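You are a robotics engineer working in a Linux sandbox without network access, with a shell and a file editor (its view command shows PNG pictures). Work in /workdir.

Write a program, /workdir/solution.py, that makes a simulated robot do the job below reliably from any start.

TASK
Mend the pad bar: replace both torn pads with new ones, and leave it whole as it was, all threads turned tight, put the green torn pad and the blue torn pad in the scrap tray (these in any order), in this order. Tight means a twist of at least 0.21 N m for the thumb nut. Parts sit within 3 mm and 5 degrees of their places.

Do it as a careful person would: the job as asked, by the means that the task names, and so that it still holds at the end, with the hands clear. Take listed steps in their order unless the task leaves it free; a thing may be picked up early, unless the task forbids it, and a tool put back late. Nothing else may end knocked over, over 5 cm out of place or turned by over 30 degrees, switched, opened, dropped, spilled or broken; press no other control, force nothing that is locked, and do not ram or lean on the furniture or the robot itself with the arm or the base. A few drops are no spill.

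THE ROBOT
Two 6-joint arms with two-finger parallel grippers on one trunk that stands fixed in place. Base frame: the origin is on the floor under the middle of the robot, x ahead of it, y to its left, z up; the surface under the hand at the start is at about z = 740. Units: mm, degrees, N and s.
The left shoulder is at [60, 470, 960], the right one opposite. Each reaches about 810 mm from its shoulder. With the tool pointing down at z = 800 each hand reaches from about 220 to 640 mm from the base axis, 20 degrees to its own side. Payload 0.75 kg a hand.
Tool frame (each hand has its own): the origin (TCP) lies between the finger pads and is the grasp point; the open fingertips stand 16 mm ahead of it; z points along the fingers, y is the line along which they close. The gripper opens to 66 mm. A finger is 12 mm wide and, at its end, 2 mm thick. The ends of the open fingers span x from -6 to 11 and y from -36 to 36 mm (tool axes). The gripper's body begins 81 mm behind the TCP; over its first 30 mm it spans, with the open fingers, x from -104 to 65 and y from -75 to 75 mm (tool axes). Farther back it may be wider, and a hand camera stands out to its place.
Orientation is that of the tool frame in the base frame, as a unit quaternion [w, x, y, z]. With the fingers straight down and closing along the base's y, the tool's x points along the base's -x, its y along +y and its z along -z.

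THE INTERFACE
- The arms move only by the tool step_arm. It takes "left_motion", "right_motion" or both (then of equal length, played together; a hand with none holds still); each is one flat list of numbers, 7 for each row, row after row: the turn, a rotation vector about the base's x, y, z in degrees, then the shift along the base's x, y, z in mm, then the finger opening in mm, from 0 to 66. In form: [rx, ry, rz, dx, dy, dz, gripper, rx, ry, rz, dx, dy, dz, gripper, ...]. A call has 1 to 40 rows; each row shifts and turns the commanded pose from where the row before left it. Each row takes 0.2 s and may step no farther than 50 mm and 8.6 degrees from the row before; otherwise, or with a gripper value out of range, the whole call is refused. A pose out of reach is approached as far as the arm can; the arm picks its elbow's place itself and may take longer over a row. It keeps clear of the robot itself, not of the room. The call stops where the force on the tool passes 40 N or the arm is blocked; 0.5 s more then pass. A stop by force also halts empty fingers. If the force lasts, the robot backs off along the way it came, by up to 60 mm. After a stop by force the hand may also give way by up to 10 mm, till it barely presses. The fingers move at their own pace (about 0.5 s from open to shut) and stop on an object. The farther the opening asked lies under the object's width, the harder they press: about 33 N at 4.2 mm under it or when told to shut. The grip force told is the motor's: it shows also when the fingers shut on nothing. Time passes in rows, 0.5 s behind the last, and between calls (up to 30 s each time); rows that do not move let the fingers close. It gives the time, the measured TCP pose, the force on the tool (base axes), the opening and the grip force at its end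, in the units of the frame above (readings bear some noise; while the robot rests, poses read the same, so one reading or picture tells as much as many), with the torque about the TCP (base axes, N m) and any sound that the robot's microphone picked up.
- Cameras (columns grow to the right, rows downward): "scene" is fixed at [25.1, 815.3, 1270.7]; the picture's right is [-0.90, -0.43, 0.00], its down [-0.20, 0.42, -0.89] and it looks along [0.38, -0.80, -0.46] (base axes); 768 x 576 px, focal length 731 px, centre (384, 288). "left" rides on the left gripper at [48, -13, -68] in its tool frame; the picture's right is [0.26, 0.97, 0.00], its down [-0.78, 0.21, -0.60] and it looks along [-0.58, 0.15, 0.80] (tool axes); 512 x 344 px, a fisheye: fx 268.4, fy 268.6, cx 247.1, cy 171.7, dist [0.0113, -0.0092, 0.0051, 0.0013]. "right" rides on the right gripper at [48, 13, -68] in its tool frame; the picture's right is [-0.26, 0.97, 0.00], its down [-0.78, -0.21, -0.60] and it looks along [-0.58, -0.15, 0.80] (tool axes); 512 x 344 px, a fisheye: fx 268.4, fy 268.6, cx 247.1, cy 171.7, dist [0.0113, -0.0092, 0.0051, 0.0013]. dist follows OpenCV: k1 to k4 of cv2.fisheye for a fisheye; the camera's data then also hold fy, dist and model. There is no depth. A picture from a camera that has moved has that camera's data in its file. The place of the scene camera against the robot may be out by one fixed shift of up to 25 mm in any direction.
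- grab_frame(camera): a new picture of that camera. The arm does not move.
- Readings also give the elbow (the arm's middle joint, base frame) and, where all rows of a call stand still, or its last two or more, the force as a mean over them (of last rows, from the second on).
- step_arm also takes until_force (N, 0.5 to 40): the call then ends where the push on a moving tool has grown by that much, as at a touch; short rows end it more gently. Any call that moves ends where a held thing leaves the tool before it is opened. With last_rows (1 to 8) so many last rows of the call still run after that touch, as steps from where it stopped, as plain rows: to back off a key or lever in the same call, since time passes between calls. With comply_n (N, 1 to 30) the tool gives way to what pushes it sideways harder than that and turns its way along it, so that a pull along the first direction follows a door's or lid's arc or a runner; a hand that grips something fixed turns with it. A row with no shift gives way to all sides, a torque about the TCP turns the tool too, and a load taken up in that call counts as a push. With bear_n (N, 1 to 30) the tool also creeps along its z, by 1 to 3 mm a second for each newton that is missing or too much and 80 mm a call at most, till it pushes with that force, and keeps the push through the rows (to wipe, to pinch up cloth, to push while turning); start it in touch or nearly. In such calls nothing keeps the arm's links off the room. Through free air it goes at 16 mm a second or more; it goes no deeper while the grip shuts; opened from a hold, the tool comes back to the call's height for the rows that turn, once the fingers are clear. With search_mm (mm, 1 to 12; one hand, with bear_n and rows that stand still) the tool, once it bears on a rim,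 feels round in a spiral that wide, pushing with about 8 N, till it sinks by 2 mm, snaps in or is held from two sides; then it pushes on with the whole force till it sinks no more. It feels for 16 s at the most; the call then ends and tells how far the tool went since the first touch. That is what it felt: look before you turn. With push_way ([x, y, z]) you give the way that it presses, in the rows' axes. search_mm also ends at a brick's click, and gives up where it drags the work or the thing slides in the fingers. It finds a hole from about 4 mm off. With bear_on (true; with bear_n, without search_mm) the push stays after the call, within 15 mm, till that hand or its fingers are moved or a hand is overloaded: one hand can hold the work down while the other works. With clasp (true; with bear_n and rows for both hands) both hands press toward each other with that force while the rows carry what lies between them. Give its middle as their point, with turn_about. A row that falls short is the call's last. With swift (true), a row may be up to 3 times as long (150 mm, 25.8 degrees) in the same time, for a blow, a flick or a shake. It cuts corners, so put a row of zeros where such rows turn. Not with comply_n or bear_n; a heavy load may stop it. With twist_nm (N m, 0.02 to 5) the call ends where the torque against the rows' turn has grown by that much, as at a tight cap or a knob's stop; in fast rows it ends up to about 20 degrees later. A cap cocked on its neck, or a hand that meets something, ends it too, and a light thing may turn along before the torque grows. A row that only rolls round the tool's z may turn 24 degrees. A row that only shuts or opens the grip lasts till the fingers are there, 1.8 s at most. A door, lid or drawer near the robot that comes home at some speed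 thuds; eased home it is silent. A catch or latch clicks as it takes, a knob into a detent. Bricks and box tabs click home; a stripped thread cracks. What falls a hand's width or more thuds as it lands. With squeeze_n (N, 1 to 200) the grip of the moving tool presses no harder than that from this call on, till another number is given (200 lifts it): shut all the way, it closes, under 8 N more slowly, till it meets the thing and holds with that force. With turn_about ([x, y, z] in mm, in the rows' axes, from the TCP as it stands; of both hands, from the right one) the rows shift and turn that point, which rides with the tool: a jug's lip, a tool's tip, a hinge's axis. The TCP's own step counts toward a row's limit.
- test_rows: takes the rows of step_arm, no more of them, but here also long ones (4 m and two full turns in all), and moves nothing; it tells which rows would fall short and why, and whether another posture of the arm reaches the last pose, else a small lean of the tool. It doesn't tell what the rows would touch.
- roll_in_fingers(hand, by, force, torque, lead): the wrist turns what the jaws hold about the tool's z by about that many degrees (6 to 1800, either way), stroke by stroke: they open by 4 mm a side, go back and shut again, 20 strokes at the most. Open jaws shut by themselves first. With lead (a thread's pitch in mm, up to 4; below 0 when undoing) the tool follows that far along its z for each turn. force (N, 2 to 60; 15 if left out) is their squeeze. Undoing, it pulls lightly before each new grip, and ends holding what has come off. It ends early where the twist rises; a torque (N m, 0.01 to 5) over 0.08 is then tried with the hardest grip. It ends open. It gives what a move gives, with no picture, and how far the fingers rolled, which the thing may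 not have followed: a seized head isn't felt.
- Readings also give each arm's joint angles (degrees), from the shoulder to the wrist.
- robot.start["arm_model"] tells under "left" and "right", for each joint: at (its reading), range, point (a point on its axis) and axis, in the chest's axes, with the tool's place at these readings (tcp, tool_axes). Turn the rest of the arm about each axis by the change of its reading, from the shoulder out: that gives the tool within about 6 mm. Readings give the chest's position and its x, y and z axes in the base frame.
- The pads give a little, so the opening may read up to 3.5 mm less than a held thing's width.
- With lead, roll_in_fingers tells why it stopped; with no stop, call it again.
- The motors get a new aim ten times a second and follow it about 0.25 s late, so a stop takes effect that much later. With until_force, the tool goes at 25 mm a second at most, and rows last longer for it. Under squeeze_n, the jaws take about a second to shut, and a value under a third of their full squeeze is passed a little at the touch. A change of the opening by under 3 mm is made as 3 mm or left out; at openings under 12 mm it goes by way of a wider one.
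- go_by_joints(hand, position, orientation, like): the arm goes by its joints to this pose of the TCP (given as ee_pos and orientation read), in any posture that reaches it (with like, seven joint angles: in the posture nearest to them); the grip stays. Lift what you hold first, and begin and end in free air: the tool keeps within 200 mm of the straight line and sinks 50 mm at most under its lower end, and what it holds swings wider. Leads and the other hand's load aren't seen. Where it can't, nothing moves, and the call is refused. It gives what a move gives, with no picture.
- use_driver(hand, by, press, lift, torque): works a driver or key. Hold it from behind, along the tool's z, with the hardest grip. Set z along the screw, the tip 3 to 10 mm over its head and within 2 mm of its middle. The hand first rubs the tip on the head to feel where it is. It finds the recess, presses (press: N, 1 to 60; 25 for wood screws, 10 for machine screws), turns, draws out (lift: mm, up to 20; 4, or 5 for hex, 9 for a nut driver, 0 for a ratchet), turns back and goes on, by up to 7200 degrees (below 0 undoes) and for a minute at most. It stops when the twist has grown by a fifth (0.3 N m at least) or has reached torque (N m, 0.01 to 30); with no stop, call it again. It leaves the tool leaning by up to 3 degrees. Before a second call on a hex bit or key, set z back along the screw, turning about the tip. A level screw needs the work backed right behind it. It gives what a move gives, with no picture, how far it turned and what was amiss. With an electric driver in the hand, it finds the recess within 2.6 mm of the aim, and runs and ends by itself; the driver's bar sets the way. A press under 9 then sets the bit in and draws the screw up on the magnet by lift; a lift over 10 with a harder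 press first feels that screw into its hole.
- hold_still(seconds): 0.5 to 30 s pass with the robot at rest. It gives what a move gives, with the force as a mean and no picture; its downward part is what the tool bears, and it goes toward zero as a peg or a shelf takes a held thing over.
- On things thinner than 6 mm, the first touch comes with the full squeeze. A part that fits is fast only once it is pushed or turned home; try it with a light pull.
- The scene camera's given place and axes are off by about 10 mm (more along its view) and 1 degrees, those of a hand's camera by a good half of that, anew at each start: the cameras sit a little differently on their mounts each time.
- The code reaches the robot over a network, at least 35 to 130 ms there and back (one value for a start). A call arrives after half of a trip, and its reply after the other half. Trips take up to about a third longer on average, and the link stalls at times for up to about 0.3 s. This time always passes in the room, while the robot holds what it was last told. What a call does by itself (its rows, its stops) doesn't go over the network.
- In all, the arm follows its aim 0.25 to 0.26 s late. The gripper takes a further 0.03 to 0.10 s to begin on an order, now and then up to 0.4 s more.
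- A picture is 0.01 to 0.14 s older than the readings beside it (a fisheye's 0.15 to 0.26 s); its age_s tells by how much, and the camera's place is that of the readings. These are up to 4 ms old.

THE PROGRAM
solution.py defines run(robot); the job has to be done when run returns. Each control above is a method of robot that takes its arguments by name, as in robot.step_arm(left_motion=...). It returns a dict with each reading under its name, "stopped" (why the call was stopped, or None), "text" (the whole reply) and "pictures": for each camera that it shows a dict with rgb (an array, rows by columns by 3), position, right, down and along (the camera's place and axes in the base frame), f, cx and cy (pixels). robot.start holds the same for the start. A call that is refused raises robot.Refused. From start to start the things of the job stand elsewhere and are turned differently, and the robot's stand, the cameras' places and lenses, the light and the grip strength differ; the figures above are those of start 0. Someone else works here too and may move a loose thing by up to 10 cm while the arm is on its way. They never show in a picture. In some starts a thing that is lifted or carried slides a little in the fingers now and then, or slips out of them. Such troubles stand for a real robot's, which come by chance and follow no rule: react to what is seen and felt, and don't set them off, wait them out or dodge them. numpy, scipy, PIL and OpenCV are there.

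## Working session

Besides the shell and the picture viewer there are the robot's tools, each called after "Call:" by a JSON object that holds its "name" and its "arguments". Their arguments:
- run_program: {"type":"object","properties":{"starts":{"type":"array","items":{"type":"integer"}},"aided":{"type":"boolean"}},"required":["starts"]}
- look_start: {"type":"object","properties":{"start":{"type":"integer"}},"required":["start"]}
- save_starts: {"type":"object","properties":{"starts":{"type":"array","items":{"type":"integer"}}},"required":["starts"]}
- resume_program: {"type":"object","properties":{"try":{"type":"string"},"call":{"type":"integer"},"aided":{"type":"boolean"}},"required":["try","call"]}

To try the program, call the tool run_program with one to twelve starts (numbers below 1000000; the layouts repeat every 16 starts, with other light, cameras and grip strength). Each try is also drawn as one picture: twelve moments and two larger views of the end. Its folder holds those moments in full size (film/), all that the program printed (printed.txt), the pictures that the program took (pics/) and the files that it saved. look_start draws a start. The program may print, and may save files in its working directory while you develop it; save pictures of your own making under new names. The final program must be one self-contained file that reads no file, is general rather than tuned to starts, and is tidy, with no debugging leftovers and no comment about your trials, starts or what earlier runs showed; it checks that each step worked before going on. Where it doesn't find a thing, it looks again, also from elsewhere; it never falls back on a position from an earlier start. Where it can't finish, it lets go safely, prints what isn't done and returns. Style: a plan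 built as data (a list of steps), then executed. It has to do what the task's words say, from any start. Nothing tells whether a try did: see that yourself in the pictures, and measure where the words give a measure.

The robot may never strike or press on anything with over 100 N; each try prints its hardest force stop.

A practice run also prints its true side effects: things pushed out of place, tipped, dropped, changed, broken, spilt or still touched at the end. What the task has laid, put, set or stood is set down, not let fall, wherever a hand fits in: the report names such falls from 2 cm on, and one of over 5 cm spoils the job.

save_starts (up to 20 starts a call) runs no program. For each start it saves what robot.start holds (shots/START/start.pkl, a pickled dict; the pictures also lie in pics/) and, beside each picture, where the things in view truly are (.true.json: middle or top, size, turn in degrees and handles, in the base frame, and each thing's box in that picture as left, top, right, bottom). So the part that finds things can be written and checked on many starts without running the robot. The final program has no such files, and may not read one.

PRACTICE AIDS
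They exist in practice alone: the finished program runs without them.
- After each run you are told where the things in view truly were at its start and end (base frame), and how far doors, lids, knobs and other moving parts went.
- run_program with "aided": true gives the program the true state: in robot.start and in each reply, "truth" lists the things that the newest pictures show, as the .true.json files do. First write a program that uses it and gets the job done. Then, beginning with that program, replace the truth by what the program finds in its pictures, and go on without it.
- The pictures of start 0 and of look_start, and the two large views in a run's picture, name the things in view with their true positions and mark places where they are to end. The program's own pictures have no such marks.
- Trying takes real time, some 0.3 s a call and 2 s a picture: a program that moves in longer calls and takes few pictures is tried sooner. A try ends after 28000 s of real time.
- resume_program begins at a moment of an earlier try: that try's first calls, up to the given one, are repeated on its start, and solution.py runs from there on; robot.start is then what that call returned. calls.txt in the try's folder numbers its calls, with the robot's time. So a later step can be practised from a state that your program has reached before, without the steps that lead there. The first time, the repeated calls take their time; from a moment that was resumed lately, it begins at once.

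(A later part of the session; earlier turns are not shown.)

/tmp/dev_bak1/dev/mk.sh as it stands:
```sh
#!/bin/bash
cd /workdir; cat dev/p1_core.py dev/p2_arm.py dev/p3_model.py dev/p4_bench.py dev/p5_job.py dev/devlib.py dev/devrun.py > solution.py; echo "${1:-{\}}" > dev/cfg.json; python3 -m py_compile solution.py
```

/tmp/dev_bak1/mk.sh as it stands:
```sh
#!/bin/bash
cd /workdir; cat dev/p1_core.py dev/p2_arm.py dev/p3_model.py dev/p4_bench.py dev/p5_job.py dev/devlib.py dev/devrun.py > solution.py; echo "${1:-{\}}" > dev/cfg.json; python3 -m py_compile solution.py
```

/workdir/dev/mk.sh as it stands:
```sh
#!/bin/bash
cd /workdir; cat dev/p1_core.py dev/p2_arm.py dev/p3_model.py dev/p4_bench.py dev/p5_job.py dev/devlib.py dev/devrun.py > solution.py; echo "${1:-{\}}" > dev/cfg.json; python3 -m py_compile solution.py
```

Call:
{"name": "run_program", "arguments": {"starts": [112,113,114,115,116,117,118,119,120,121,122,123]}}

```text
start 112: the program ran to its end; ended at 1496 s after 993 calls; force stops 0; side effects: none; picture: runs/049_start112/film.png
truly, at the start (base frame, mm): silicone pad middle [280.0, 40.0, 763.0], turned 159.0 degrees; silicone pad middle [435.0, 232.0, 783.0], turned -90.0 degrees; silicone pad middle [435.0, 168.0, 783.0], turned -90.0 degrees; silicone pad middle [365.0, -190.0, 763.0], turned 163.0 degrees; clamp plate middle [435.0, 200.0, 776.0], turned -90.0 degrees; steel spacer middle [435.0, 342.0, 792.0], turned -90.0 degrees; steel spacer middle [435.0, 58.0, 792.0], turned -90.0 degrees; thumb nut middle [435.0, 342.0, 813.0], turned -90.0 degrees; thumb nut middle [435.0, 58.0, 813.0], turned -90.0 degrees; torn pad middle [435.0, 296.0, 783.0], turned -90.0 degrees; torn pad middle [435.0, 104.0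, 783.0], turned -90.0 degrees; scrap tray top [510.0, -125.0, 744.0], turned -90.0 degrees; scrap tray middle [510.0, -125.0, 755.0], turned -90.0 degrees; pad bar leaflet middle [668.0, 259.0, 873.0], turned -86.0 degrees
truly, at the end (base frame, mm): silicone pad middle [435.0, 296.0, 783.0], turned 90.0 degrees; silicone pad middle [435.0, 232.0, 783.0], turned -90.0 degrees; silicone pad middle [435.0, 168.0, 783.0], turned -90.0 degrees; silicone pad middle [436.0, 104.0, 783.0], turned 180.0 degrees; clamp plate middle [435.0, 201.0, 776.0], turned -90.0 degrees; steel spacer middle [434.0, 342.0, 792.0], turned -94.0 degrees; steel spacer middle [434.0, 58.0, 792.0], turned -89.0 degrees; thumb nut middle [435.0, 342.0, 813.0], turned -3.0 degrees; thumb nut middle [435.0, 58.0, 813.0], turned -120.0 degrees; torn pad middle [490.0, -158.0, 767.0], turned -89.0 degrees; torn pad middle [512.0, -91.0, 767.0], turned -120.0 degrees; scrap tray top [510.0, -125.0, 744.0], turned -90.0 degrees; scrap tray middle [510.0, -125.0, 755.0], turned -90.0 degrees; pad bar leaflet middle [668.0, 259.0, 873.0], turned -86.0 degrees
fit new blue pad: the new blue pad is not where it was
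The pad bar is mended and the torn pads are in the scrap tray.

start 113: the program ran to its end; ended at 1311 s after 922 calls; force stops 0; side effects: none; picture: runs/049_start113/film.png
truly, at the start (base frame, mm): silicone pad middle [594.0, 130.0, 763.0], turned 72.0 degrees; silicone pad middle [485.0, 232.0, 783.0], turned -90.0 degrees; silicone pad middle [485.0, 168.0, 783.0], turned -90.0 degrees; silicone pad middle [407.0, 136.0, 763.0], turned 85.0 degrees; clamp plate middle [485.0, 200.0, 776.0], turned -90.0 degrees; steel spacer middle [485.0, 342.0, 792.0], turned -90.0 degrees; steel spacer middle [485.0, 58.0, 792.0], turned -90.0 degrees; thumb nut middle [485.0, 342.0, 813.0], turned -90.0 degrees; thumb nut middle [485.0, 58.0, 813.0], turned -90.0 degrees; torn pad middle [485.0, 296.0, 783.0], turned -90.0 degrees; torn pad middle [485.0, 104.0, 783.0], turned -90.0 degrees; scrap tray top [422.0, -204.0, 744.0], turned -149.0 degrees; scrap tray middle [422.0, -204.0, 755.0], turned -149.0 degrees
truly, at the end (base frame, mm): silicone pad middle [485.0, 296.0, 783.0], turned 0.0 degrees; silicone pad middle [485.0, 232.0, 783.0], turned -90.0 degrees; silicone pad middle [485.0, 168.0, 783.0], turned -90.0 degrees; silicone pad middle [484.0, 104.0, 783.0], turned 0.0 degrees; clamp plate middle [485.0, 201.0, 776.0], turned -90.0 degrees; steel spacer middle [485.0, 342.0, 792.0], turned -120.0 degrees; steel spacer middle [485.0, 58.0, 792.0], turned 59.0 degrees; thumb nut middle [485.0, 342.0, 813.0], turned 9.0 degrees; thumb nut middle [485.0, 58.0, 813.0], turned 134.0 degrees; torn pad middle [455.0, -196.0, 767.0], turned -59.0 degrees; torn pad middle [391.0, -209.0, 767.0], turned -59.0 degrees; scrap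 tray top [423.0, -203.0, 744.0], turned -149.0 degrees; scrap tray middle [423.0, -203.0, 755.0], turned -149.0 degrees
The pad bar is mended and the torn pads are in the scrap tray.

start 114: the program ran to its end; ended at 1338 s after 932 calls; force stops 0; side effects: none; picture: runs/049_start114/film.png
truly, at the start (base frame, mm): silicone pad middle [377.0, 39.0, 763.0], turned -57.0 degrees; silicone pad middle [485.0, 82.0, 783.0], turned -90.0 degrees; silicone pad middle [485.0, 18.0, 783.0], turned -90.0 degrees; silicone pad middle [315.0, -82.0, 763.0], turned -107.0 degrees; clamp plate middle [485.0, 50.0, 776.0], turned -90.0 degrees; steel spacer middle [485.0, 192.0, 792.0], turned -90.0 degrees; steel spacer middle [485.0, -92.0, 792.0], turned -90.0 degrees; thumb nut middle [485.0, 192.0, 813.0], turned -90.0 degrees; thumb nut middle [485.0, -92.0, 813.0], turned -90.0 degrees; torn pad middle [485.0, 146.0, 783.0], turned -90.0 degrees; torn pad middle [485.0, -46.0, 783.0], turned -90.0 degrees; scrap tray top [452.0, -359.0, 744.0], turned -96.0 degrees; pad bar leaflet middle [678.0, 56.0, 873.0], turned -80.0 degrees; scrap tray middle [452.0, -359.0, 755.0], turned -96.0 degrees
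truly, at the end (base frame, mm): silicone pad middle [485.0, 145.0, 783.0], turned -90.0 degrees; silicone pad middle [485.0, 82.0, 783.0], turned -90.0 degrees; silicone pad middle [485.0, 18.0, 783.0], turned -90.0 degrees; silicone pad middle [485.0, -46.0, 783.0], turned 0.0 degrees; clamp plate middle [485.0, 50.0, 776.0], turned -90.0 degrees; steel spacer middle [485.0, 191.0, 792.0], turned -150.0 degrees; steel spacer middle [485.0, -92.0, 792.0], turned -100.0 degrees; thumb nut middle [485.0, 192.0, 813.0], turned -121.0 degrees; thumb nut middle [485.0, -92.0, 813.0], turned 33.0 degrees; torn pad middle [468.0, -328.0, 767.0], turned -155.0 degrees; torn pad middle [462.0, -391.0, 767.0], turned -20.0 degrees; scrap tray top [454.0, -359.0, 744.0], turned -95.0 degrees; scrap tray middle [454.0, -359.0, 755.0], turned -95.0 degrees
The pad bar is mended and the torn pads are in the scrap tray.

start 115: the program ran to its end; ended at 1768 s after 1188 calls; force stops 0; side effects: none; picture: runs/049_start115/film.png
truly, at the start (base frame, mm): silicone pad middle [418.0, -76.0, 763.0], turned -32.0 degrees; silicone pad middle [485.0, 232.0, 783.0], turned -90.0 degrees; silicone pad middle [485.0, 168.0, 783.0], turned -90.0 degrees; silicone pad middle [440.0, -233.0, 763.0], turned 130.0 degrees; clamp plate middle [485.0, 200.0, 776.0], turned -90.0 degrees; steel spacer middle [485.0, 342.0, 792.0], turned -90.0 degrees; steel spacer middle [485.0, 58.0, 792.0], turned -90.0 degrees; thumb nut middle [485.0, 342.0, 813.0], turned -90.0 degrees; thumb nut middle [485.0, 58.0, 813.0], turned -90.0 degrees; torn pad middle [485.0, 296.0, 783.0], turned -90.0 degrees; torn pad middle [485.0, 104.0, 783.0], turned -90.0 degrees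; scrap tray top [560.0, -125.0, 744.0], turned -90.0 degrees; scrap tray middle [560.0, -125.0, 755.0], turned -90.0 degrees; pad bar leaflet middle [690.0, 265.0, 873.0], turned -88.0 degrees
truly, at the end (base frame, mm): silicone pad middle [485.0, 296.0, 783.0], turned 90.0 degrees; silicone pad middle [485.0, 232.0, 783.0], turned -90.0 degrees; silicone pad middle [485.0, 168.0, 783.0], turned -90.0 degrees; silicone pad middle [485.0, 103.0, 783.0], turned 90.0 degrees; clamp plate middle [485.0, 199.0, 776.0], turned -90.0 degrees; steel spacer middle [485.0, 341.0, 792.0], turned -150.0 degrees; thumb nut middle [485.0, 342.0, 813.0], turned -79.0 degrees; torn pad middle [540.0, -156.0, 767.0], turned -90.0 degrees; torn pad middle [549.0, -91.0, 767.0], turned -134.0 degrees; pad bar leaflet middle [690.0, 265.0, 873.0], turned -88.0 degrees
The pad bar is mended and the torn pads are in the scrap tray.

start 116: the program ran to its end; ended at 1357 s after 959 calls; force stops 0; side effects: none; picture: runs/049_start116/film.png
truly, at the start (base frame, mm): silicone pad middle [329.0, -63.0, 763.0], turned 80.0 degrees; silicone pad middle [435.0, 82.0, 783.0], turned -90.0 degrees; silicone pad middle [435.0, 18.0, 783.0], turned -90.0 degrees; silicone pad middle [555.0, -112.0, 763.0], turned -47.0 degrees; clamp plate middle [435.0, 50.0, 776.0], turned -90.0 degrees; steel spacer middle [435.0, 192.0, 792.0], turned -90.0 degrees; steel spacer middle [435.0, -92.0, 792.0], turned -90.0 degrees; thumb nut middle [435.0, 192.0, 813.0], turned -90.0 degrees; thumb nut middle [435.0, -92.0, 813.0], turned -90.0 degrees; torn pad middle [435.0, 146.0, 783.0], turned -90.0 degrees; torn pad middle [435.0, -46.0, 783.0], turned -90.0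 degrees; scrap tray top [418.0, -342.0, 744.0], turned 105.0 degrees; scrap tray middle [418.0, -342.0, 755.0], turned 105.0 degrees; pad bar leaflet middle [650.0, 185.0, 873.0], turned -73.0 degrees
truly, at the end (base frame, mm): silicone pad middle [435.0, 146.0, 783.0], turned 89.0 degrees; silicone pad middle [435.0, 82.0, 783.0], turned -90.0 degrees; silicone pad middle [435.0, 18.0, 783.0], turned -90.0 degrees; silicone pad middle [435.0, -46.0, 783.0], turned 0.0 degrees; clamp plate middle [435.0, 51.0, 776.0], turned -90.0 degrees; steel spacer middle [435.0, 192.0, 792.0], turned -91.0 degrees; steel spacer middle [434.0, -93.0, 792.0], turned -101.0 degrees; thumb nut middle [435.0, 192.0, 813.0], turned -69.0 degrees; thumb nut middle [435.0, -92.0, 813.0], turned -38.0 degrees; torn pad middle [433.0, -304.0, 767.0], turned -165.0 degrees; torn pad middle [448.0, -368.0, 767.0], turned -74.0 degrees; scrap tray top [418.0, -342.0, 744.0], turned 105.0 degrees; scrap tray middle [418.0, -342.0, 755.0], turned 105.0 degrees
The pad bar is mended and the torn pads are in the scrap tray.

start 117: the program ran to its end; ended at 1673 s after 1082 calls; force stops 1, the hardest at 40 N; side effects: none; picture: runs/049_start117/film.png
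truly, at the start (base frame, mm): silicone pad middle [339.0, 184.0, 763.0], turned -72.0 degrees; silicone pad middle [435.0, 132.0, 783.0], turned -90.0 degrees; silicone pad middle [435.0, 68.0, 783.0], turned -90.0 degrees; silicone pad middle [310.0, -348.0, 763.0], turned -50.0 degrees; clamp plate middle [435.0, 100.0, 776.0], turned -90.0 degrees; steel spacer middle [435.0, 242.0, 792.0], turned -90.0 degrees; steel spacer middle [435.0, -42.0, 792.0], turned -90.0 degrees; thumb nut middle [435.0, 242.0, 813.0], turned -90.0 degrees; thumb nut middle [435.0, -42.0, 813.0], turned -90.0 degrees; torn pad middle [435.0, 196.0, 783.0], turned -90.0 degrees; torn pad middle [435.0, 4.0, 783.0], turned -90.0 degrees; scrap tray top [510.0, -225.0, 744.0], turned -90.0 degrees; pad bar leaflet middle [606.0, 173.0, 873.0], turned -92.0 degrees; scrap tray middle [510.0, -225.0, 755.0], turned -90.0 degrees
truly, at the end (base frame, mm): silicone pad middle [435.0, 196.0, 783.0], turned -90.0 degrees; silicone pad middle [435.0, 132.0, 783.0], turned -90.0 degrees; silicone pad middle [435.0, 68.0, 783.0], turned -90.0 degrees; silicone pad middle [435.0, 4.0, 783.0], turned 180.0 degrees; clamp plate middle [435.0, 100.0, 776.0], turned -90.0 degrees; steel spacer middle [435.0, 242.0, 792.0], turned -150.0 degrees; steel spacer middle [435.0, -42.0, 792.0], turned -59.0 degrees; thumb nut middle [435.0, 242.0, 813.0], turned -10.0 degrees; thumb nut middle [435.0, -42.0, 813.0], turned 120.0 degrees; torn pad middle [313.0, 276.0, 763.0], turned -75.0 degrees; torn pad middle [495.0, -383.0, 763.0], turned -90.0 degrees; scrap tray top [510.0, -225.0, 744.0], turned -90.0 degrees; scrap tray middle [510.0, -225.0, 755.0], turned -90.0 degrees; pad bar leaflet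 middle [606.0, 173.0, 873.0], turned -92.0 degrees
screw right nut: the right nut is not in the bar
screw right nut: the right arm stopped: the held thing left the tool
screw right nut: the right arm stopped: the held thing left the tool
screw right nut: the right arm stopped: the held thing left the tool
screw right nut: the right arm stopped: the held thing left the tool
screw right nut: the right arm stopped: the force on the tool passed its limit at 40 N (the readings are from after the stop)
screw right nut: the right arm stopped: the held thing left the tool
screw right nut: the right arm stopped: the held thing left the tool
Not done: screw right nut, screw left nut, scrap torn green pad, scrap torn blue pad, withdraw

start 118: the program ran to its end; ended at 1417 s after 977 calls; force stops 0; side effects: none; picture: runs/049_start118/film.png
truly, at the start (base frame, mm): silicone pad middle [230.0, -100.0, 763.0], turned 135.0 degrees; silicone pad middle [335.0, 182.0, 783.0], turned -90.0 degrees; silicone pad middle [335.0, 118.0, 783.0], turned -90.0 degrees; silicone pad middle [439.0, 152.0, 763.0], turned -63.0 degrees; clamp plate middle [335.0, 150.0, 776.0], turned -90.0 degrees; steel spacer middle [335.0, 292.0, 792.0], turned -90.0 degrees; steel spacer middle [335.0, 8.0, 792.0], turned -90.0 degrees; thumb nut middle [335.0, 292.0, 813.0], turned -90.0 degrees; thumb nut middle [335.0, 8.0, 813.0], turned -90.0 degrees; torn pad middle [335.0, 246.0, 783.0], turned -90.0 degrees; torn pad middle [335.0, 54.0, 783.0], turned -90.0 degrees; scrap tray top [326.0, -260.0, 744.0], turned -157.0 degrees; scrap tray middle [326.0, -260.0, 755.0], turned -157.0 degrees; pad bar leaflet middle [597.0, 158.0, 873.0], turned -88.0 degrees
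truly, at the end (base frame, mm): silicone pad middle [335.0, 245.0, 783.0], turned 90.0 degrees; silicone pad middle [335.0, 182.0, 783.0], turned -90.0 degrees; silicone pad middle [335.0, 118.0, 783.0], turned -90.0 degrees; silicone pad middle [335.0, 53.0, 783.0], turned 0.0 degrees; clamp plate middle [334.0, 150.0, 776.0], turned -90.0 degrees; steel spacer middle [334.0, 8.0, 792.0], turned -122.0 degrees; thumb nut middle [335.0, 292.0, 813.0], turned 175.0 degrees; thumb nut middle [335.0, 8.0, 813.0], turned 127.0 degrees; torn pad middle [362.0, -232.0, 767.0], turned 38.0 degrees; torn pad middle [317.0, -263.0, 767.0], turned -141.0 degrees; scrap tray top [327.0, -259.0, 744.0], turned -157.0 degrees; scrap tray middle [327.0, -259.0, 755.0], turned -157.0 degrees; pad bar leaflet middle [597.0, 158.0, 873.0], turned -88.0 degrees
The pad bar is mended and the torn pads are in the scrap tray.

start 119: the program ran to its end; ended at 1427 s after 961 calls; force stops 0; side effects: none; picture: runs/049_start119/film.png
truly, at the start (base frame, mm): silicone pad middle [329.0, -267.0, 763.0], turned 145.0 degrees; silicone pad middle [385.0, 182.0, 783.0], turned -90.0 degrees; silicone pad middle [385.0, 118.0, 783.0], turned -90.0 degrees; silicone pad middle [303.0, 79.0, 763.0], turned -158.0 degrees; clamp plate middle [385.0, 150.0, 776.0], turned -90.0 degrees; steel spacer middle [385.0, 292.0, 792.0], turned -90.0 degrees; steel spacer middle [385.0, 8.0, 792.0], turned -90.0 degrees; thumb nut middle [385.0, 292.0, 813.0], turned -90.0 degrees; thumb nut middle [385.0, 8.0, 813.0], turned -90.0 degrees; torn pad middle [385.0, 246.0, 783.0], turned -90.0 degrees; torn pad middle [385.0, 54.0, 783.0], turned -90.0 degrees;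 scrap tray top [460.0, -175.0, 744.0], turned -90.0 degrees; pad bar leaflet middle [595.0, 259.0, 873.0], turned -87.0 degrees; scrap tray middle [460.0, -175.0, 755.0], turned -90.0 degrees
truly, at the end (base frame, mm): silicone pad middle [385.0, 246.0, 783.0], turned 90.0 degrees; silicone pad middle [385.0, 182.0, 783.0], turned -90.0 degrees; silicone pad middle [385.0, 118.0, 783.0], turned -90.0 degrees; silicone pad middle [385.0, 53.0, 783.0], turned 90.0 degrees; clamp plate middle [385.0, 149.0, 776.0], turned -90.0 degrees; steel spacer middle [385.0, 292.0, 792.0], turned -92.0 degrees; steel spacer middle [385.0, 9.0, 792.0], turned 148.0 degrees; thumb nut middle [385.0, 8.0, 813.0], turned -63.0 degrees; torn pad middle [471.0, -208.0, 767.0], turned -150.0 degrees; torn pad middle [450.0, -141.0, 767.0], turned -120.0 degrees; scrap tray middle [461.0, -175.0, 755.0], turned -90.0 degrees; pad bar leaflet middle [595.0, 259.0, 873.0], turned -87.0 degrees
The pad bar is mended and the torn pads are in the scrap tray.

start 120: the program ran to its end; ended at 1663 s after 1136 calls; force stops 0; side effects: none; picture: runs/049_start120/film.png
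truly, at the start (base frame, mm): silicone pad middle [401.0, 183.0, 763.0], turned 43.0 degrees; silicone pad middle [535.0, 232.0, 783.0], turned -90.0 degrees; silicone pad middle [535.0, 168.0, 783.0], turned -90.0 degrees; silicone pad middle [476.0, -139.0, 763.0], turned 162.0 degrees; clamp plate middle [535.0, 200.0, 776.0], turned -90.0 degrees; steel spacer middle [535.0, 342.0, 792.0], turned -90.0 degrees; steel spacer middle [535.0, 58.0, 792.0], turned -90.0 degrees; thumb nut middle [535.0, 342.0, 813.0], turned -90.0 degrees; thumb nut middle [535.0, 58.0, 813.0], turned -90.0 degrees; torn pad middle [535.0, 296.0, 783.0], turned -90.0 degrees; torn pad middle [535.0, 104.0, 783.0], turned -90.0 degrees; scrap tray top [610.0, -125.0, 744.0], turned -90.0 degrees
truly, at the end (base frame, mm): silicone pad middle [536.0, 296.0, 783.0], turned 0.0 degrees; silicone pad middle [535.0, 232.0, 783.0], turned -90.0 degrees; silicone pad middle [535.0, 168.0, 783.0], turned -90.0 degrees; silicone pad middle [535.0, 104.0, 783.0], turned 180.0 degrees; clamp plate middle [535.0, 200.0, 776.0], turned -90.0 degrees; steel spacer middle [535.0, 342.0, 792.0], turned -151.0 degrees; steel spacer middle [535.0, 57.0, 792.0], turned -92.0 degrees; thumb nut middle [535.0, 342.0, 813.0], turned -10.0 degrees; thumb nut middle [535.0, 58.0, 813.0], turned -130.0 degrees; torn pad middle [590.0, -155.0, 767.0], turned -179.0 degrees; torn pad middle [625.0, -88.0, 767.0], turned -135.0 degrees; scrap tray top [611.0, -124.0, 744.0], turned -90.0 degrees
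The pad bar is mended and the torn pads are in the scrap tray.

start 121: the program ran to its end; ended at 1304 s after 927 calls; force stops 0; side effects: none; picture: runs/049_start121/film.png
truly, at the start (base frame, mm): silicone pad middle [284.0, -153.0, 763.0], turned -48.0 degrees; silicone pad middle [385.0, 82.0, 783.0], turned -90.0 degrees; silicone pad middle [385.0, 18.0, 783.0], turned -90.0 degrees; silicone pad middle [512.0, -85.0, 763.0], turned -109.0 degrees; clamp plate middle [385.0, 50.0, 776.0], turned -90.0 degrees; steel spacer middle [385.0, 192.0, 792.0], turned -90.0 degrees; steel spacer middle [385.0, -92.0, 792.0], turned -90.0 degrees; thumb nut middle [385.0, 192.0, 813.0], turned -90.0 degrees; thumb nut middle [385.0, -92.0, 813.0], turned -90.0 degrees; torn pad middle [385.0, 146.0, 783.0], turned -90.0 degrees; torn pad middle [385.0, -46.0, 783.0], turned -90.0 degrees; scrap tray top [460.0, -275.0, 744.0], turned -90.0 degrees; scrap tray middle [460.0, -275.0, 755.0], turned -90.0 degrees; pad bar leaflet middle [663.0, 50.0, 873.0], turned -91.0 degrees
truly, at the end (base frame, mm): silicone pad middle [385.0, 146.0, 783.0], turned -90.0 degrees; silicone pad middle [385.0, 82.0, 783.0], turned -90.0 degrees; silicone pad middle [385.0, 18.0, 783.0], turned -90.0 degrees; silicone pad middle [386.0, -46.0, 783.0], turned 0.0 degrees; clamp plate middle [385.0, 50.0, 776.0], turned -90.0 degrees; steel spacer middle [385.0, 191.0, 792.0], turned -92.0 degrees; steel spacer middle [384.0, -93.0, 792.0], turned -89.0 degrees; thumb nut middle [385.0, 192.0, 813.0], turned -108.0 degrees; thumb nut middle [385.0, -92.0, 813.0], turned 166.0 degrees; torn pad middle [450.0, -241.0, 767.0], turned -149.0 degrees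; torn pad middle [473.0, -307.0, 767.0], turned -59.0 degrees; scrap tray middle [461.0, -275.0, 755.0], turned -90.0 degrees
The pad bar is mended and the torn pads are in the scrap tray.

start 122: the program ran to its end; ended at 1943 s after 1290 calls; force stops 0; side effects: none; picture: runs/049_start122/film.png
truly, at the start (base frame, mm): silicone pad middle [448.0, -95.0, 763.0], turned 129.0 degrees; silicone pad middle [535.0, 182.0, 783.0], turned -90.0 degrees; silicone pad middle [535.0, 118.0, 783.0], turned -90.0 degrees; silicone pad middle [470.0, -235.0, 763.0], turned -51.0 degrees; clamp plate middle [535.0, 150.0, 776.0], turned -90.0 degrees; steel spacer middle [535.0, 292.0, 792.0], turned -90.0 degrees; steel spacer middle [535.0, 8.0, 792.0], turned -90.0 degrees; thumb nut middle [535.0, 292.0, 813.0], turned -90.0 degrees; thumb nut middle [535.0, 8.0, 813.0], turned -90.0 degrees; torn pad middle [535.0, 246.0, 783.0], turned -90.0 degrees; torn pad middle [535.0, 54.0, 783.0], turned -90.0 degrees; scrap tray top [610.0, -175.0, 744.0], turned -90.0 degrees; scrap tray middle [610.0, -175.0, 755.0], turned -90.0 degrees
truly, at the end (base frame, mm): silicone pad middle [535.0, 246.0, 783.0], turned 90.0 degrees; silicone pad middle [535.0, 182.0, 783.0], turned -90.0 degrees; silicone pad middle [535.0, 118.0, 783.0], turned -90.0 degrees; silicone pad middle [535.0, 54.0, 783.0], turned 0.0 degrees; clamp plate middle [534.0, 151.0, 776.0], turned -90.0 degrees; steel spacer middle [535.0, 292.0, 792.0], turned -121.0 degrees; steel spacer middle [535.0, 7.0, 792.0], turned -87.0 degrees; thumb nut middle [535.0, 292.0, 813.0], turned 108.0 degrees; thumb nut middle [535.0, 8.0, 813.0], turned 104.0 degrees; torn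 pad middle [589.0, -206.0, 767.0], turned -179.0 degrees; torn pad middle [611.0, -141.0, 767.0], turned -29.0 degrees
The pad bar is mended and the torn pads are in the scrap tray.

start 123: the program ran to its end; ended at 1371 s after 937 calls; force stops 0; side effects: none; picture: runs/049_start123/film.png
truly, at the start (base frame, mm): silicone pad middle [297.0, -62.0, 763.0], turned 155.0 degrees; silicone pad middle [385.0, 132.0, 783.0], turned -90.0 degrees; silicone pad middle [385.0, 68.0, 783.0], turned -90.0 degrees; silicone pad middle [256.0, -304.0, 763.0], turned -79.0 degrees; clamp plate middle [385.0, 100.0, 776.0], turned -90.0 degrees; steel spacer middle [385.0, 242.0, 792.0], turned -90.0 degrees; steel spacer middle [385.0, -42.0, 792.0], turned -90.0 degrees; thumb nut middle [385.0, 242.0, 813.0], turned -90.0 degrees; thumb nut middle [385.0, -42.0, 813.0], turned -90.0 degrees; torn pad middle [385.0, 196.0, 783.0], turned -90.0 degrees; torn pad middle [385.0, 4.0, 783.0], turned -90.0 degrees; scrap tray top [460.0, -225.0, 744.0], turned -90.0 degrees; scrap tray middle [460.0, -225.0, 755.0], turned -90.0 degrees; pad bar leaflet middle [541.0, 173.0, 873.0], turned -90.0 degrees
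truly, at the end (base frame, mm): silicone pad middle [385.0, 196.0, 783.0], turned 90.0 degrees; silicone pad middle [385.0, 132.0, 783.0], turned -90.0 degrees; silicone pad middle [385.0, 68.0, 783.0], turned -90.0 degrees; silicone pad middle [386.0, 4.0, 783.0], turned 180.0 degrees; clamp plate middle [385.0, 101.0, 776.0], turned -90.0 degrees; steel spacer middle [385.0, 242.0, 792.0], turned -93.0 degrees; steel spacer middle [384.0, -42.0, 792.0], turned 170.0 degrees; thumb nut middle [385.0, 242.0, 813.0], turned -159.0 degrees; thumb nut middle [385.0, -42.0, 813.0], turned -138.0 degrees; torn pad middle [448.0, -258.0, 767.0], turned -150.0 degrees; torn pad middle [471.0, -191.0, 767.0], turned -30.0 degrees; scrap tray top [461.0, -224.0, 744.0], turned -90.0 degrees; scrap tray middle [461.0, -224.0, 755.0], turned -90.0 degrees; pad bar leaflet middle [541.0, 173.0, 873.0], turned -90.0 degrees
The pad bar is mended and the torn pads are in the scrap tray.
```

```bash
cd /workdir; cp solution.py dev/bak/final_049.py; ls runs/049_start117 runs/049_start117/pics | head -30; ls runs/049_start117/pics | wc -l; tail -150 runs/049_start117/calls.txt | cut -c1-170 | head -100
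```

```text
runs/049_start117:
calls.txt
film
film.png
pics
printed.txt
solution.py

runs/049_start117/pics:
000_left.json
000_left.png
000_right.json
000_right.png
000_scene.json
000_scene.png
012_left.json
012_left.png
015_left.json
015_left.png
019_left.json
019_left.png
022_left.json
022_left.png
026_left.json
026_left.png
029_left.json
029_left.png
033_left.json
033_left.png
036_left.json
326
933 1385.4 s step_arm
934 1386.2 s step_arm
935 1387.4 s step_arm
936 1389.8 s step_arm
937 1391.0 s step_arm
938 1394.8 s step_arm
939 1395.6 s go_by_joints
940 1395.7 s grab_frame
941 1400.7 s step_arm
942 1401.5 s go_by_joints
943 1401.6 s grab_frame
944 1406.0 s step_arm
945 1406.8 s go_by_joints
946 1406.8 s grab_frame
947 1417.8 s step_arm
948 1418.6 s go_by_joints
949 1418.7 s grab_frame
950 1422.5 s step_arm
951 1423.3 s go_by_joints
952 1423.3 s grab_frame
953 1427.2 s step_arm
954 1428.0 s go_by_joints
955 1428.0 s grab_frame
956 1435.3 s step_arm
957 1436.1 s go_by_joints
958 1436.2 s grab_frame
959 1437.8 s step_arm
960 1440.4 s step_arm
961 1442.3 s step_arm
962 1444.6 s step_arm
963 1446.2 s step_arm
964 1448.2 s step_arm
965 1449.2 s step_arm
966 1449.3 s grab_frame
967 1451.8 s step_arm
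968 1452.6 s step_arm
969 1452.7 s grab_frame
970 1456.1 s step_arm
971 1456.9 s step_arm
972 1458.0 s step_arm
973 1460.5 s step_arm
974 1461.6 s step_arm
975 1465.6 s step_arm
976 1466.4 s go_by_joints
977 1466.5 s grab_frame
978 1470.9 s step_arm
979 1471.7 s go_by_joints
980 1471.7 s grab_frame
981 1475.7 s step_arm
982 1476.5 s go_by_joints
983 1476.6 s grab_frame
984 1487.3 s step_arm
985 1488.1 s go_by_joints
986 1488.2 s grab_frame
987 1492.4 s step_arm
988 1493.2 s go_by_joints
989 1493.2 s grab_frame
990 1497.5 s step_arm
991 1498.2 s go_by_joints
992 1498.3 s grab_frame
993 1507.3 s step_arm
994 1508.1 s go_by_joints
995 1508.2 s grab_frame
996 1509.8 s step_arm
997 1512.2 s step_arm
998 1514.4 s step_arm
999 1515.6 s step_arm
1000 1517.8 s step_arm
1001 1518.6 s step_arm
1002 1518.6 s grab_frame
1003 1521.1 s step_arm
1004 1521.9 s step_arm
1005 1522.0 s grab_frame
1006 1524.5 s step_arm
1007 1525.2 s step_arm
1008 1526.4 s step_arm
1009 1528.8 s step_arm
1010 1530.0 s step_arm
1011 1533.0 s step_arm
1012 1533.8 s go_by_joints
1013 1533.9 s grab_frame
1014 1538.3 s step_arm
1015 1539.1 s go_by_joints
1016 1539.1 s grab_frame
1017 1543.6 s step_arm
1018 1544.3 s go_by_joints
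1019 1544.4 s grab_frame
1020 1555.8 s step_arm
1021 1556.6 s go_by_joints
1022 1556.7 s grab_frame
1023 1560.5 s step_arm
1024 1561.3 s go_by_joints
1025 1561.3 s grab_frame
1026 1565.2 s step_arm
1027 1566.0 s go_by_joints
1028 1566.0 s grab_frame
1029 1573.7 s step_arm
1030 1574.5 s go_by_joints
1031 1574.5 s grab_frame
1032 1576.1 s step_arm
```

View /workdir/runs/049_start117/film.png

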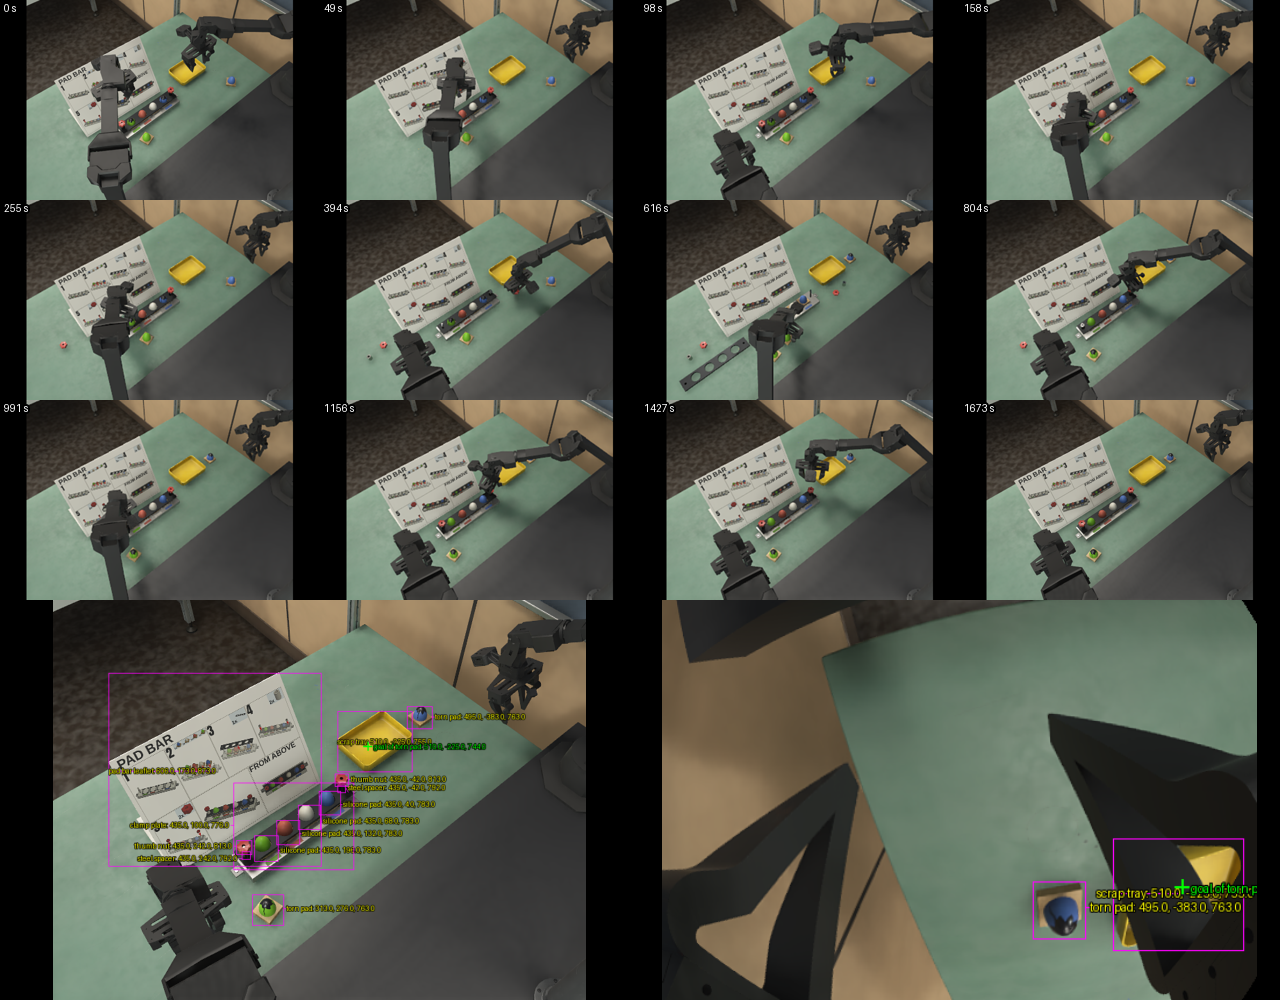

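```bash
cd /workdir; grep -n grab_frame runs/049_start117/calls.txt | awk '{print $1,$2}' | tail -75 | tr '\n' ';'; ls runs/049_start117/pics | grep png | tail -75 | tr '\n' ' '
```

```text
466:466 772.3;469:469 777.0;473:473 782.7;478:478 787.8;481:481 793.9;588:588 906.4;593:593 917.4;601:601 927.0;604:604 936.1;609:609 943.5;614:614 948.9;617:617 955.2;767:767 1104.0;773:773 1121.3;824:824 1175.5;831:831 1189.7;834:834 1194.5;837:837 1199.4;840:840 1210.8;843:843 1215.5;846:846 1220.1;849:849 1228.3;857:857 1240.6;860:860 1244.1;868:868 1259.3;871:871 1264.5;874:874 1269.5;877:877 1281.1;880:880 1286.2;883:883 1290.9;886:886 1299.1;895:895 1313.5;898:898 1316.9;906:906 1332.4;909:909 1337.6;912:912 1342.5;915:915 1354.2;918:918 1358.9;921:921 1363.6;924:924 1371.4;931:931 1381.7;940:940 1395.7;943:943 1401.6;946:946 1406.8;949:949 1418.7;952:952 1423.3;955:955 1428.0;958:958 1436.2;966:966 1449.3;969:969 1452.7;977:977 1466.5;980:980 1471.7;983:983 1476.6;986:986 1488.2;989:989 1493.2;992:992 1498.3;995:995 1508.2;1002:1002 1518.6;1005:1005 1522.0;1013:1013 1533.9;1016:1016 1539.1;1019:1019 1544.4;1022:1022 1556.7;1025:1025 1561.3;1028:1028 1566.0;1031:1031 1574.5;1038:1038 1584.9;1046:1046 1598.9;1049:1049 1604.8;1052:1052 1609.7;1055:1055 1621.4;1058:1058 1626.5;1061:1061 1631.6;1064:1064 1642.1;1071:1071 1652.5;332_left.png 337_right.png 349_right.png 352_right.png 360_right.png 363_right.png 371_right.png 374_right.png 382_right.png 387_right.png 392_left.png 402_left.png 405_left.png 409_left.png 414_left.png 417_left.png 427_left.png 430_left.png 437_left.png 440_left.png 445_left.png 449_left.png 457_left.png 460_left.png 464_left.png 467_left.png 472_left.png 478_right.png 486_right.png 489_right.png 496_right.png 499_right.png 504_right.png 507_right.png 516_right.png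 519_right.png 523_right.png 528_right.png 531_right.png 641_right.png 646_left.png 654_left.png 657_left.png 663_left.png 668_left.png 671_left.png 824_left.png 830_right.png 882_right.png 889_right.png 892_right.png 895_right.png 898_right.png 901_right.png 905_right.png 908_right.png 916_right.png 919_right.png 927_right.png 930_right.png 933_right.png 936_right.png 940_right.png 943_right.png 946_right.png 955_right.png 958_right.png 966_right.png 969_right.png 972_right.png 976_right.png 979_right.png 982_right.png 985_right.png 992_right.png 
```

```bash
cd /workdir; python3 -c "
import cv2,numpy as np
ims=[cv2.imread(f'runs/049_start117/pics/{n}.png') for n in ('830_right','882_right','889_right','892_right','895_right','898_right','901_right','905_right','908_right')]
cv2.imwrite('/tmp/g.png',np.vstack([np.hstack(ims[i:i+3]) for i in (0,3,6)]))"; dev/mk.sh '{}'
```

```text
(no output)
```

View /tmp/g.png

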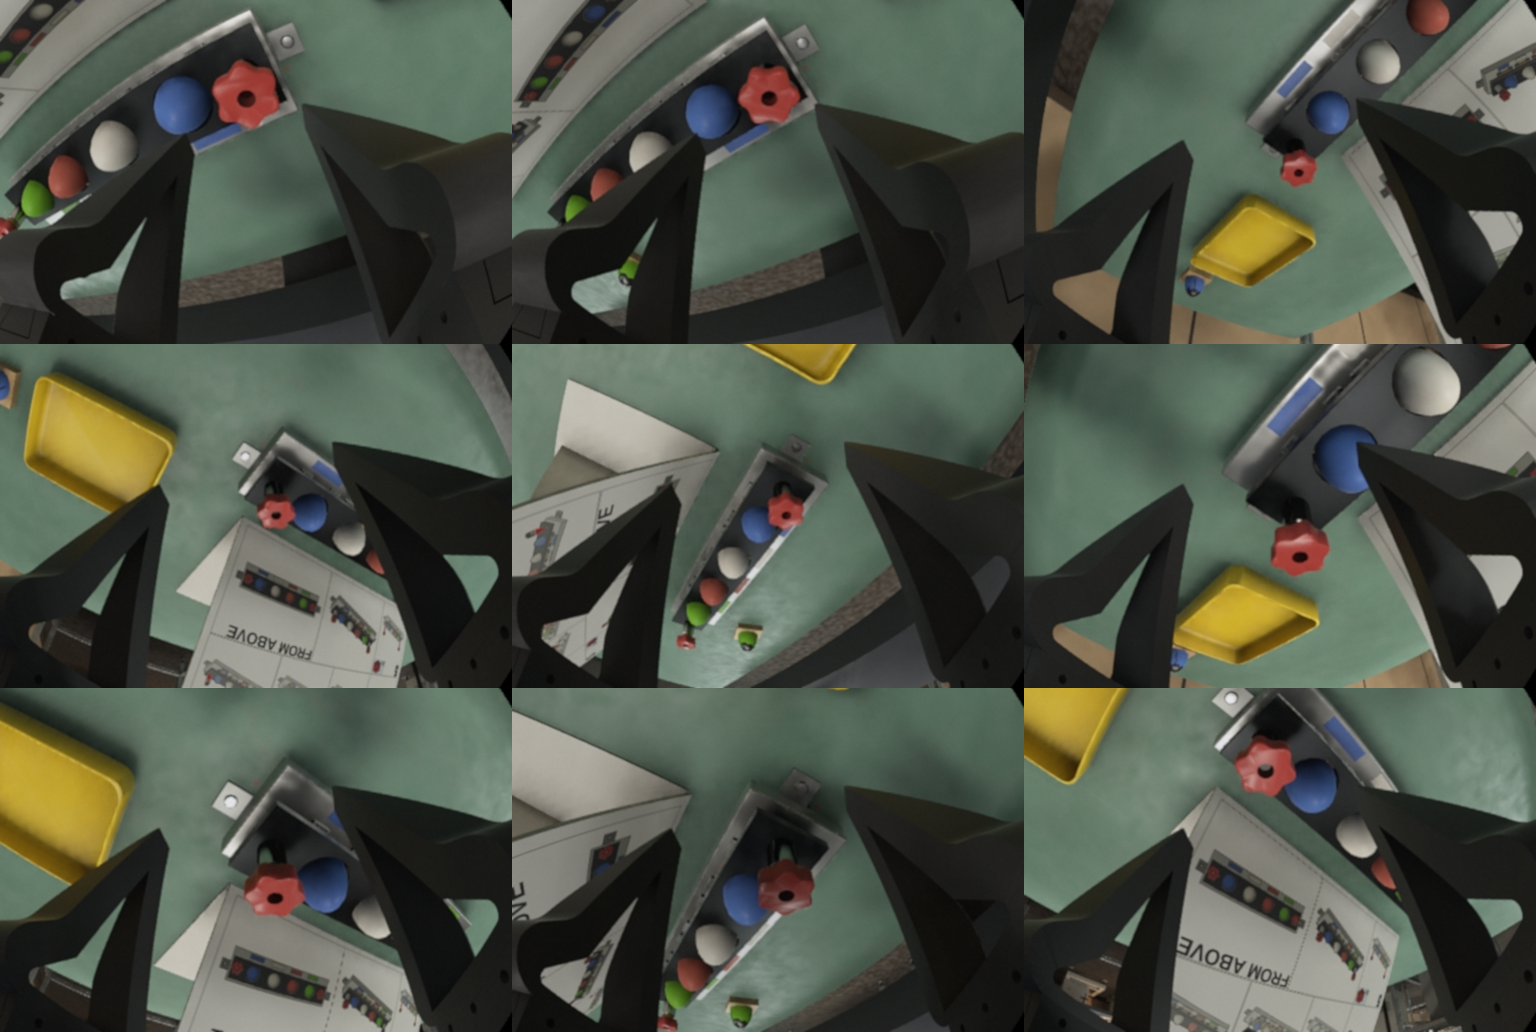

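Call:
{"name": "run_program", "arguments": {"starts": [117,124,125,126], "aided": true}}

```text
start 117: the program ran to its end; ended at 1397 s after 964 calls; force stops 0; side effects: none; picture: runs/050_start117/film.png
truly, at the start (base frame, mm): silicone pad middle [339.0, 184.0, 763.0], turned -72.0 degrees; silicone pad middle [435.0, 132.0, 783.0], turned -90.0 degrees; silicone pad middle [435.0, 68.0, 783.0], turned -90.0 degrees; silicone pad middle [310.0, -348.0, 763.0], turned -50.0 degrees; clamp plate middle [435.0, 100.0, 776.0], turned -90.0 degrees; steel spacer middle [435.0, 242.0, 792.0], turned -90.0 degrees; steel spacer middle [435.0, -42.0, 792.0], turned -90.0 degrees; thumb nut middle [435.0, 242.0, 813.0], turned -90.0 degrees; thumb nut middle [435.0, -42.0, 813.0], turned -90.0 degrees; torn pad middle [435.0, 196.0, 783.0], turned -90.0 degrees; torn pad middle [435.0, 4.0, 783.0], turned -90.0 degrees; scrap tray top [510.0, -225.0, 744.0], turned -90.0 degrees; pad bar leaflet middle [606.0, 173.0, 873.0], turned -92.0 degrees; scrap tray middle [510.0, -225.0, 755.0], turned -90.0 degrees
truly, at the end (base frame, mm): silicone pad middle [435.0, 196.0, 783.0], turned -90.0 degrees; silicone pad middle [435.0, 132.0, 783.0], turned -90.0 degrees; silicone pad middle [435.0, 68.0, 783.0], turned -90.0 degrees; silicone pad middle [435.0, 4.0, 783.0], turned 180.0 degrees; clamp plate middle [435.0, 99.0, 776.0], turned -90.0 degrees; steel spacer middle [434.0, 242.0, 792.0], turned -151.0 degrees; steel spacer middle [435.0, -43.0, 792.0], turned -60.0 degrees; thumb nut middle [435.0, 242.0, 813.0], turned -6.0 degrees; thumb nut middle [435.0, -42.0, 813.0], turned 119.0 degrees; torn pad middle [500.0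, -258.0, 767.0], turned -150.0 degrees; torn pad middle [500.0, -192.0, 767.0], turned 0.0 degrees; scrap tray top [510.0, -225.0, 744.0], turned -90.0 degrees; scrap tray middle [510.0, -225.0, 755.0], turned -90.0 degrees; pad bar leaflet middle [606.0, 173.0, 873.0], turned -92.0 degrees
fit left spacer: the bar is not to be seen
steps 22 real 1155 s cpu 100 MB 306

start 124: the program ran to its end; ended at 1408 s after 939 calls; force stops 0; side effects: none; picture: runs/050_start124/film.png
truly, at the start (base frame, mm): silicone pad middle [255.0, 72.0, 763.0], turned -86.0 degrees; silicone pad middle [385.0, 232.0, 783.0], turned -90.0 degrees; silicone pad middle [385.0, 168.0, 783.0], turned -90.0 degrees; silicone pad middle [354.0, -103.0, 763.0], turned -65.0 degrees; clamp plate middle [385.0, 200.0, 776.0], turned -90.0 degrees; steel spacer middle [385.0, 342.0, 792.0], turned -90.0 degrees; steel spacer middle [385.0, 58.0, 792.0], turned -90.0 degrees; thumb nut middle [385.0, 342.0, 813.0], turned -90.0 degrees; thumb nut middle [385.0, 58.0, 813.0], turned -90.0 degrees; torn pad middle [385.0, 296.0, 783.0], turned -90.0 degrees; torn pad middle [385.0, 104.0, 783.0], turned -90.0 degrees; scrap tray top [460.0, -125.0, 744.0], turned -90.0 degrees; scrap tray middle [460.0, -125.0, 755.0], turned -90.0 degrees; pad bar leaflet middle [654.0, 307.0, 873.0], turned -74.0 degrees
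truly, at the end (base frame, mm): silicone pad middle [386.0, 295.0, 783.0], turned 180.0 degrees; silicone pad middle [385.0, 232.0, 783.0], turned -90.0 degrees; silicone pad middle [385.0, 168.0, 783.0], turned -90.0 degrees; silicone pad middle [385.0, 104.0, 783.0], turned -90.0 degrees; clamp plate middle [385.0, 200.0, 776.0], turned -90.0 degrees; steel spacer middle [384.0, 342.0, 792.0], turned 151.0 degrees; steel spacer middle [384.0, 59.0, 792.0], turned -154.0 degrees; thumb nut middle [385.0, 342.0, 813.0], turned 114.0 degrees; thumb nut middle [385.0, 58.0, 813.0], turned -23.0 degrees; torn pad middle [450.0, -155.0, 767.0], turned -135.0 degrees; torn pad middle [449.0, -79.0, 767.0], turned -105.0 degrees; scrap tray top [461.0, -124.0, 744.0], turned -90.0 degrees; scrap tray middle [461.0, -124.0, 755.0], turned -90.0 degrees; pad bar leaflet middle [654.0, 307.0, 873.0], turned -74.0 degrees
fit left nut: the left nut is not where it was
steps 22 real 1184 s cpu 118 MB 306

start 125: the program ran to its end; ended at 1816 s after 1183 calls; force stops 0; side effects: none; picture: runs/050_start125/film.png
truly, at the start (base frame, mm): silicone pad middle [591.0, -150.0, 763.0], turned 9.0 degrees; silicone pad middle [485.0, 132.0, 783.0], turned -90.0 degrees; silicone pad middle [485.0, 68.0, 783.0], turned -90.0 degrees; silicone pad middle [367.0, 29.0, 763.0], turned 52.0 degrees; clamp plate middle [485.0, 100.0, 776.0], turned -90.0 degrees; steel spacer middle [485.0, 242.0, 792.0], turned -90.0 degrees; steel spacer middle [485.0, -42.0, 792.0], turned -90.0 degrees; thumb nut middle [485.0, 242.0, 813.0], turned -90.0 degrees; thumb nut middle [485.0, -42.0, 813.0], turned -90.0 degrees; torn pad middle [485.0, 196.0,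 783.0], turned -90.0 degrees; torn pad middle [485.0, 4.0, 783.0], turned -90.0 degrees; scrap tray top [445.0, -329.0, 744.0], turned 136.0 degrees; scrap tray middle [445.0, -329.0, 755.0], turned 136.0 degrees
truly, at the end (base frame, mm): silicone pad middle [485.0, 196.0, 783.0], turned 0.0 degrees; silicone pad middle [485.0, 132.0, 783.0], turned -90.0 degrees; silicone pad middle [485.0, 68.0, 783.0], turned -90.0 degrees; silicone pad middle [485.0, 4.0, 783.0], turned 90.0 degrees; clamp plate middle [486.0, 99.0, 776.0], turned -90.0 degrees; steel spacer middle [484.0, 242.0, 792.0], turned -122.0 degrees; steel spacer middle [484.0, -42.0, 792.0], turned -18.0 degrees; thumb nut middle [485.0, 242.0, 813.0], turned -76.0 degrees; thumb nut middle [485.0, -42.0, 813.0], turned -166.0 degrees; torn pad middle [481.0, -343.0, 767.0], turned -164.0 degrees; torn pad middle [431.0, -297.0, 767.0], turned -119.0 degrees; scrap tray middle [449.0, -328.0, 755.0], turned 136.0 degrees
steps 22 real 1431 s cpu 98 MB 306

start 126: the program ran to its end; ended at 1344 s after 936 calls; force stops 0; side effects: none; picture: runs/050_start126/film.png
truly, at the start (base frame, mm): silicone pad middle [280.0, 6.0, 763.0], turned 115.0 degrees; silicone pad middle [435.0, 132.0, 783.0], turned -90.0 degrees; silicone pad middle [435.0, 68.0, 783.0], turned -90.0 degrees; silicone pad middle [367.0, -260.0, 763.0], turned -136.0 degrees; clamp plate middle [435.0, 100.0, 776.0], turned -90.0 degrees; steel spacer middle [435.0, 242.0, 792.0], turned -90.0 degrees; steel spacer middle [435.0, -42.0, 792.0], turned -90.0 degrees; thumb nut middle [435.0, 242.0, 813.0], turned -90.0 degrees; thumb nut middle [435.0, -42.0, 813.0], turned -90.0 degrees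; torn pad middle [435.0, 196.0, 783.0], turned -90.0 degrees; torn pad middle [435.0, 4.0, 783.0], turned -90.0 degrees; scrap tray top [510.0, -225.0, 744.0], turned -90.0 degrees; scrap tray middle [510.0, -225.0, 755.0], turned -90.0 degrees; pad bar leaflet middle [684.0, 183.0, 873.0], turned -79.0 degrees
truly, at the end (base frame, mm): silicone pad middle [436.0, 196.0, 783.0], turned 90.0 degrees; silicone pad middle [435.0, 132.0, 783.0], turned -90.0 degrees; silicone pad middle [435.0, 68.0, 783.0], turned -90.0 degrees; silicone pad middle [435.0, 4.0, 783.0], turned -180.0 degrees; clamp plate middle [435.0, 100.0, 776.0], turned -90.0 degrees; steel spacer middle [436.0, 242.0, 792.0], turned -150.0 degrees; steel spacer middle [434.0, -42.0, 792.0], turned -88.0 degrees; thumb nut middle [435.0, 242.0, 813.0], turned 18.0 degrees; thumb nut middle [435.0, -42.0, 813.0], turned 120.0 degrees; torn pad middle [500.0, -256.0, 767.0], turned -150.0 degrees; torn pad middle [501.0, -191.0, 767.0], turned 0.0 degrees; scrap tray top [510.0, -225.0, 744.0], turned -90.0 degrees; scrap tray middle [510.0, -225.0, 755.0], turned -90.0 degrees
steps 22 real 1112 s cpu 84 MB 298
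```

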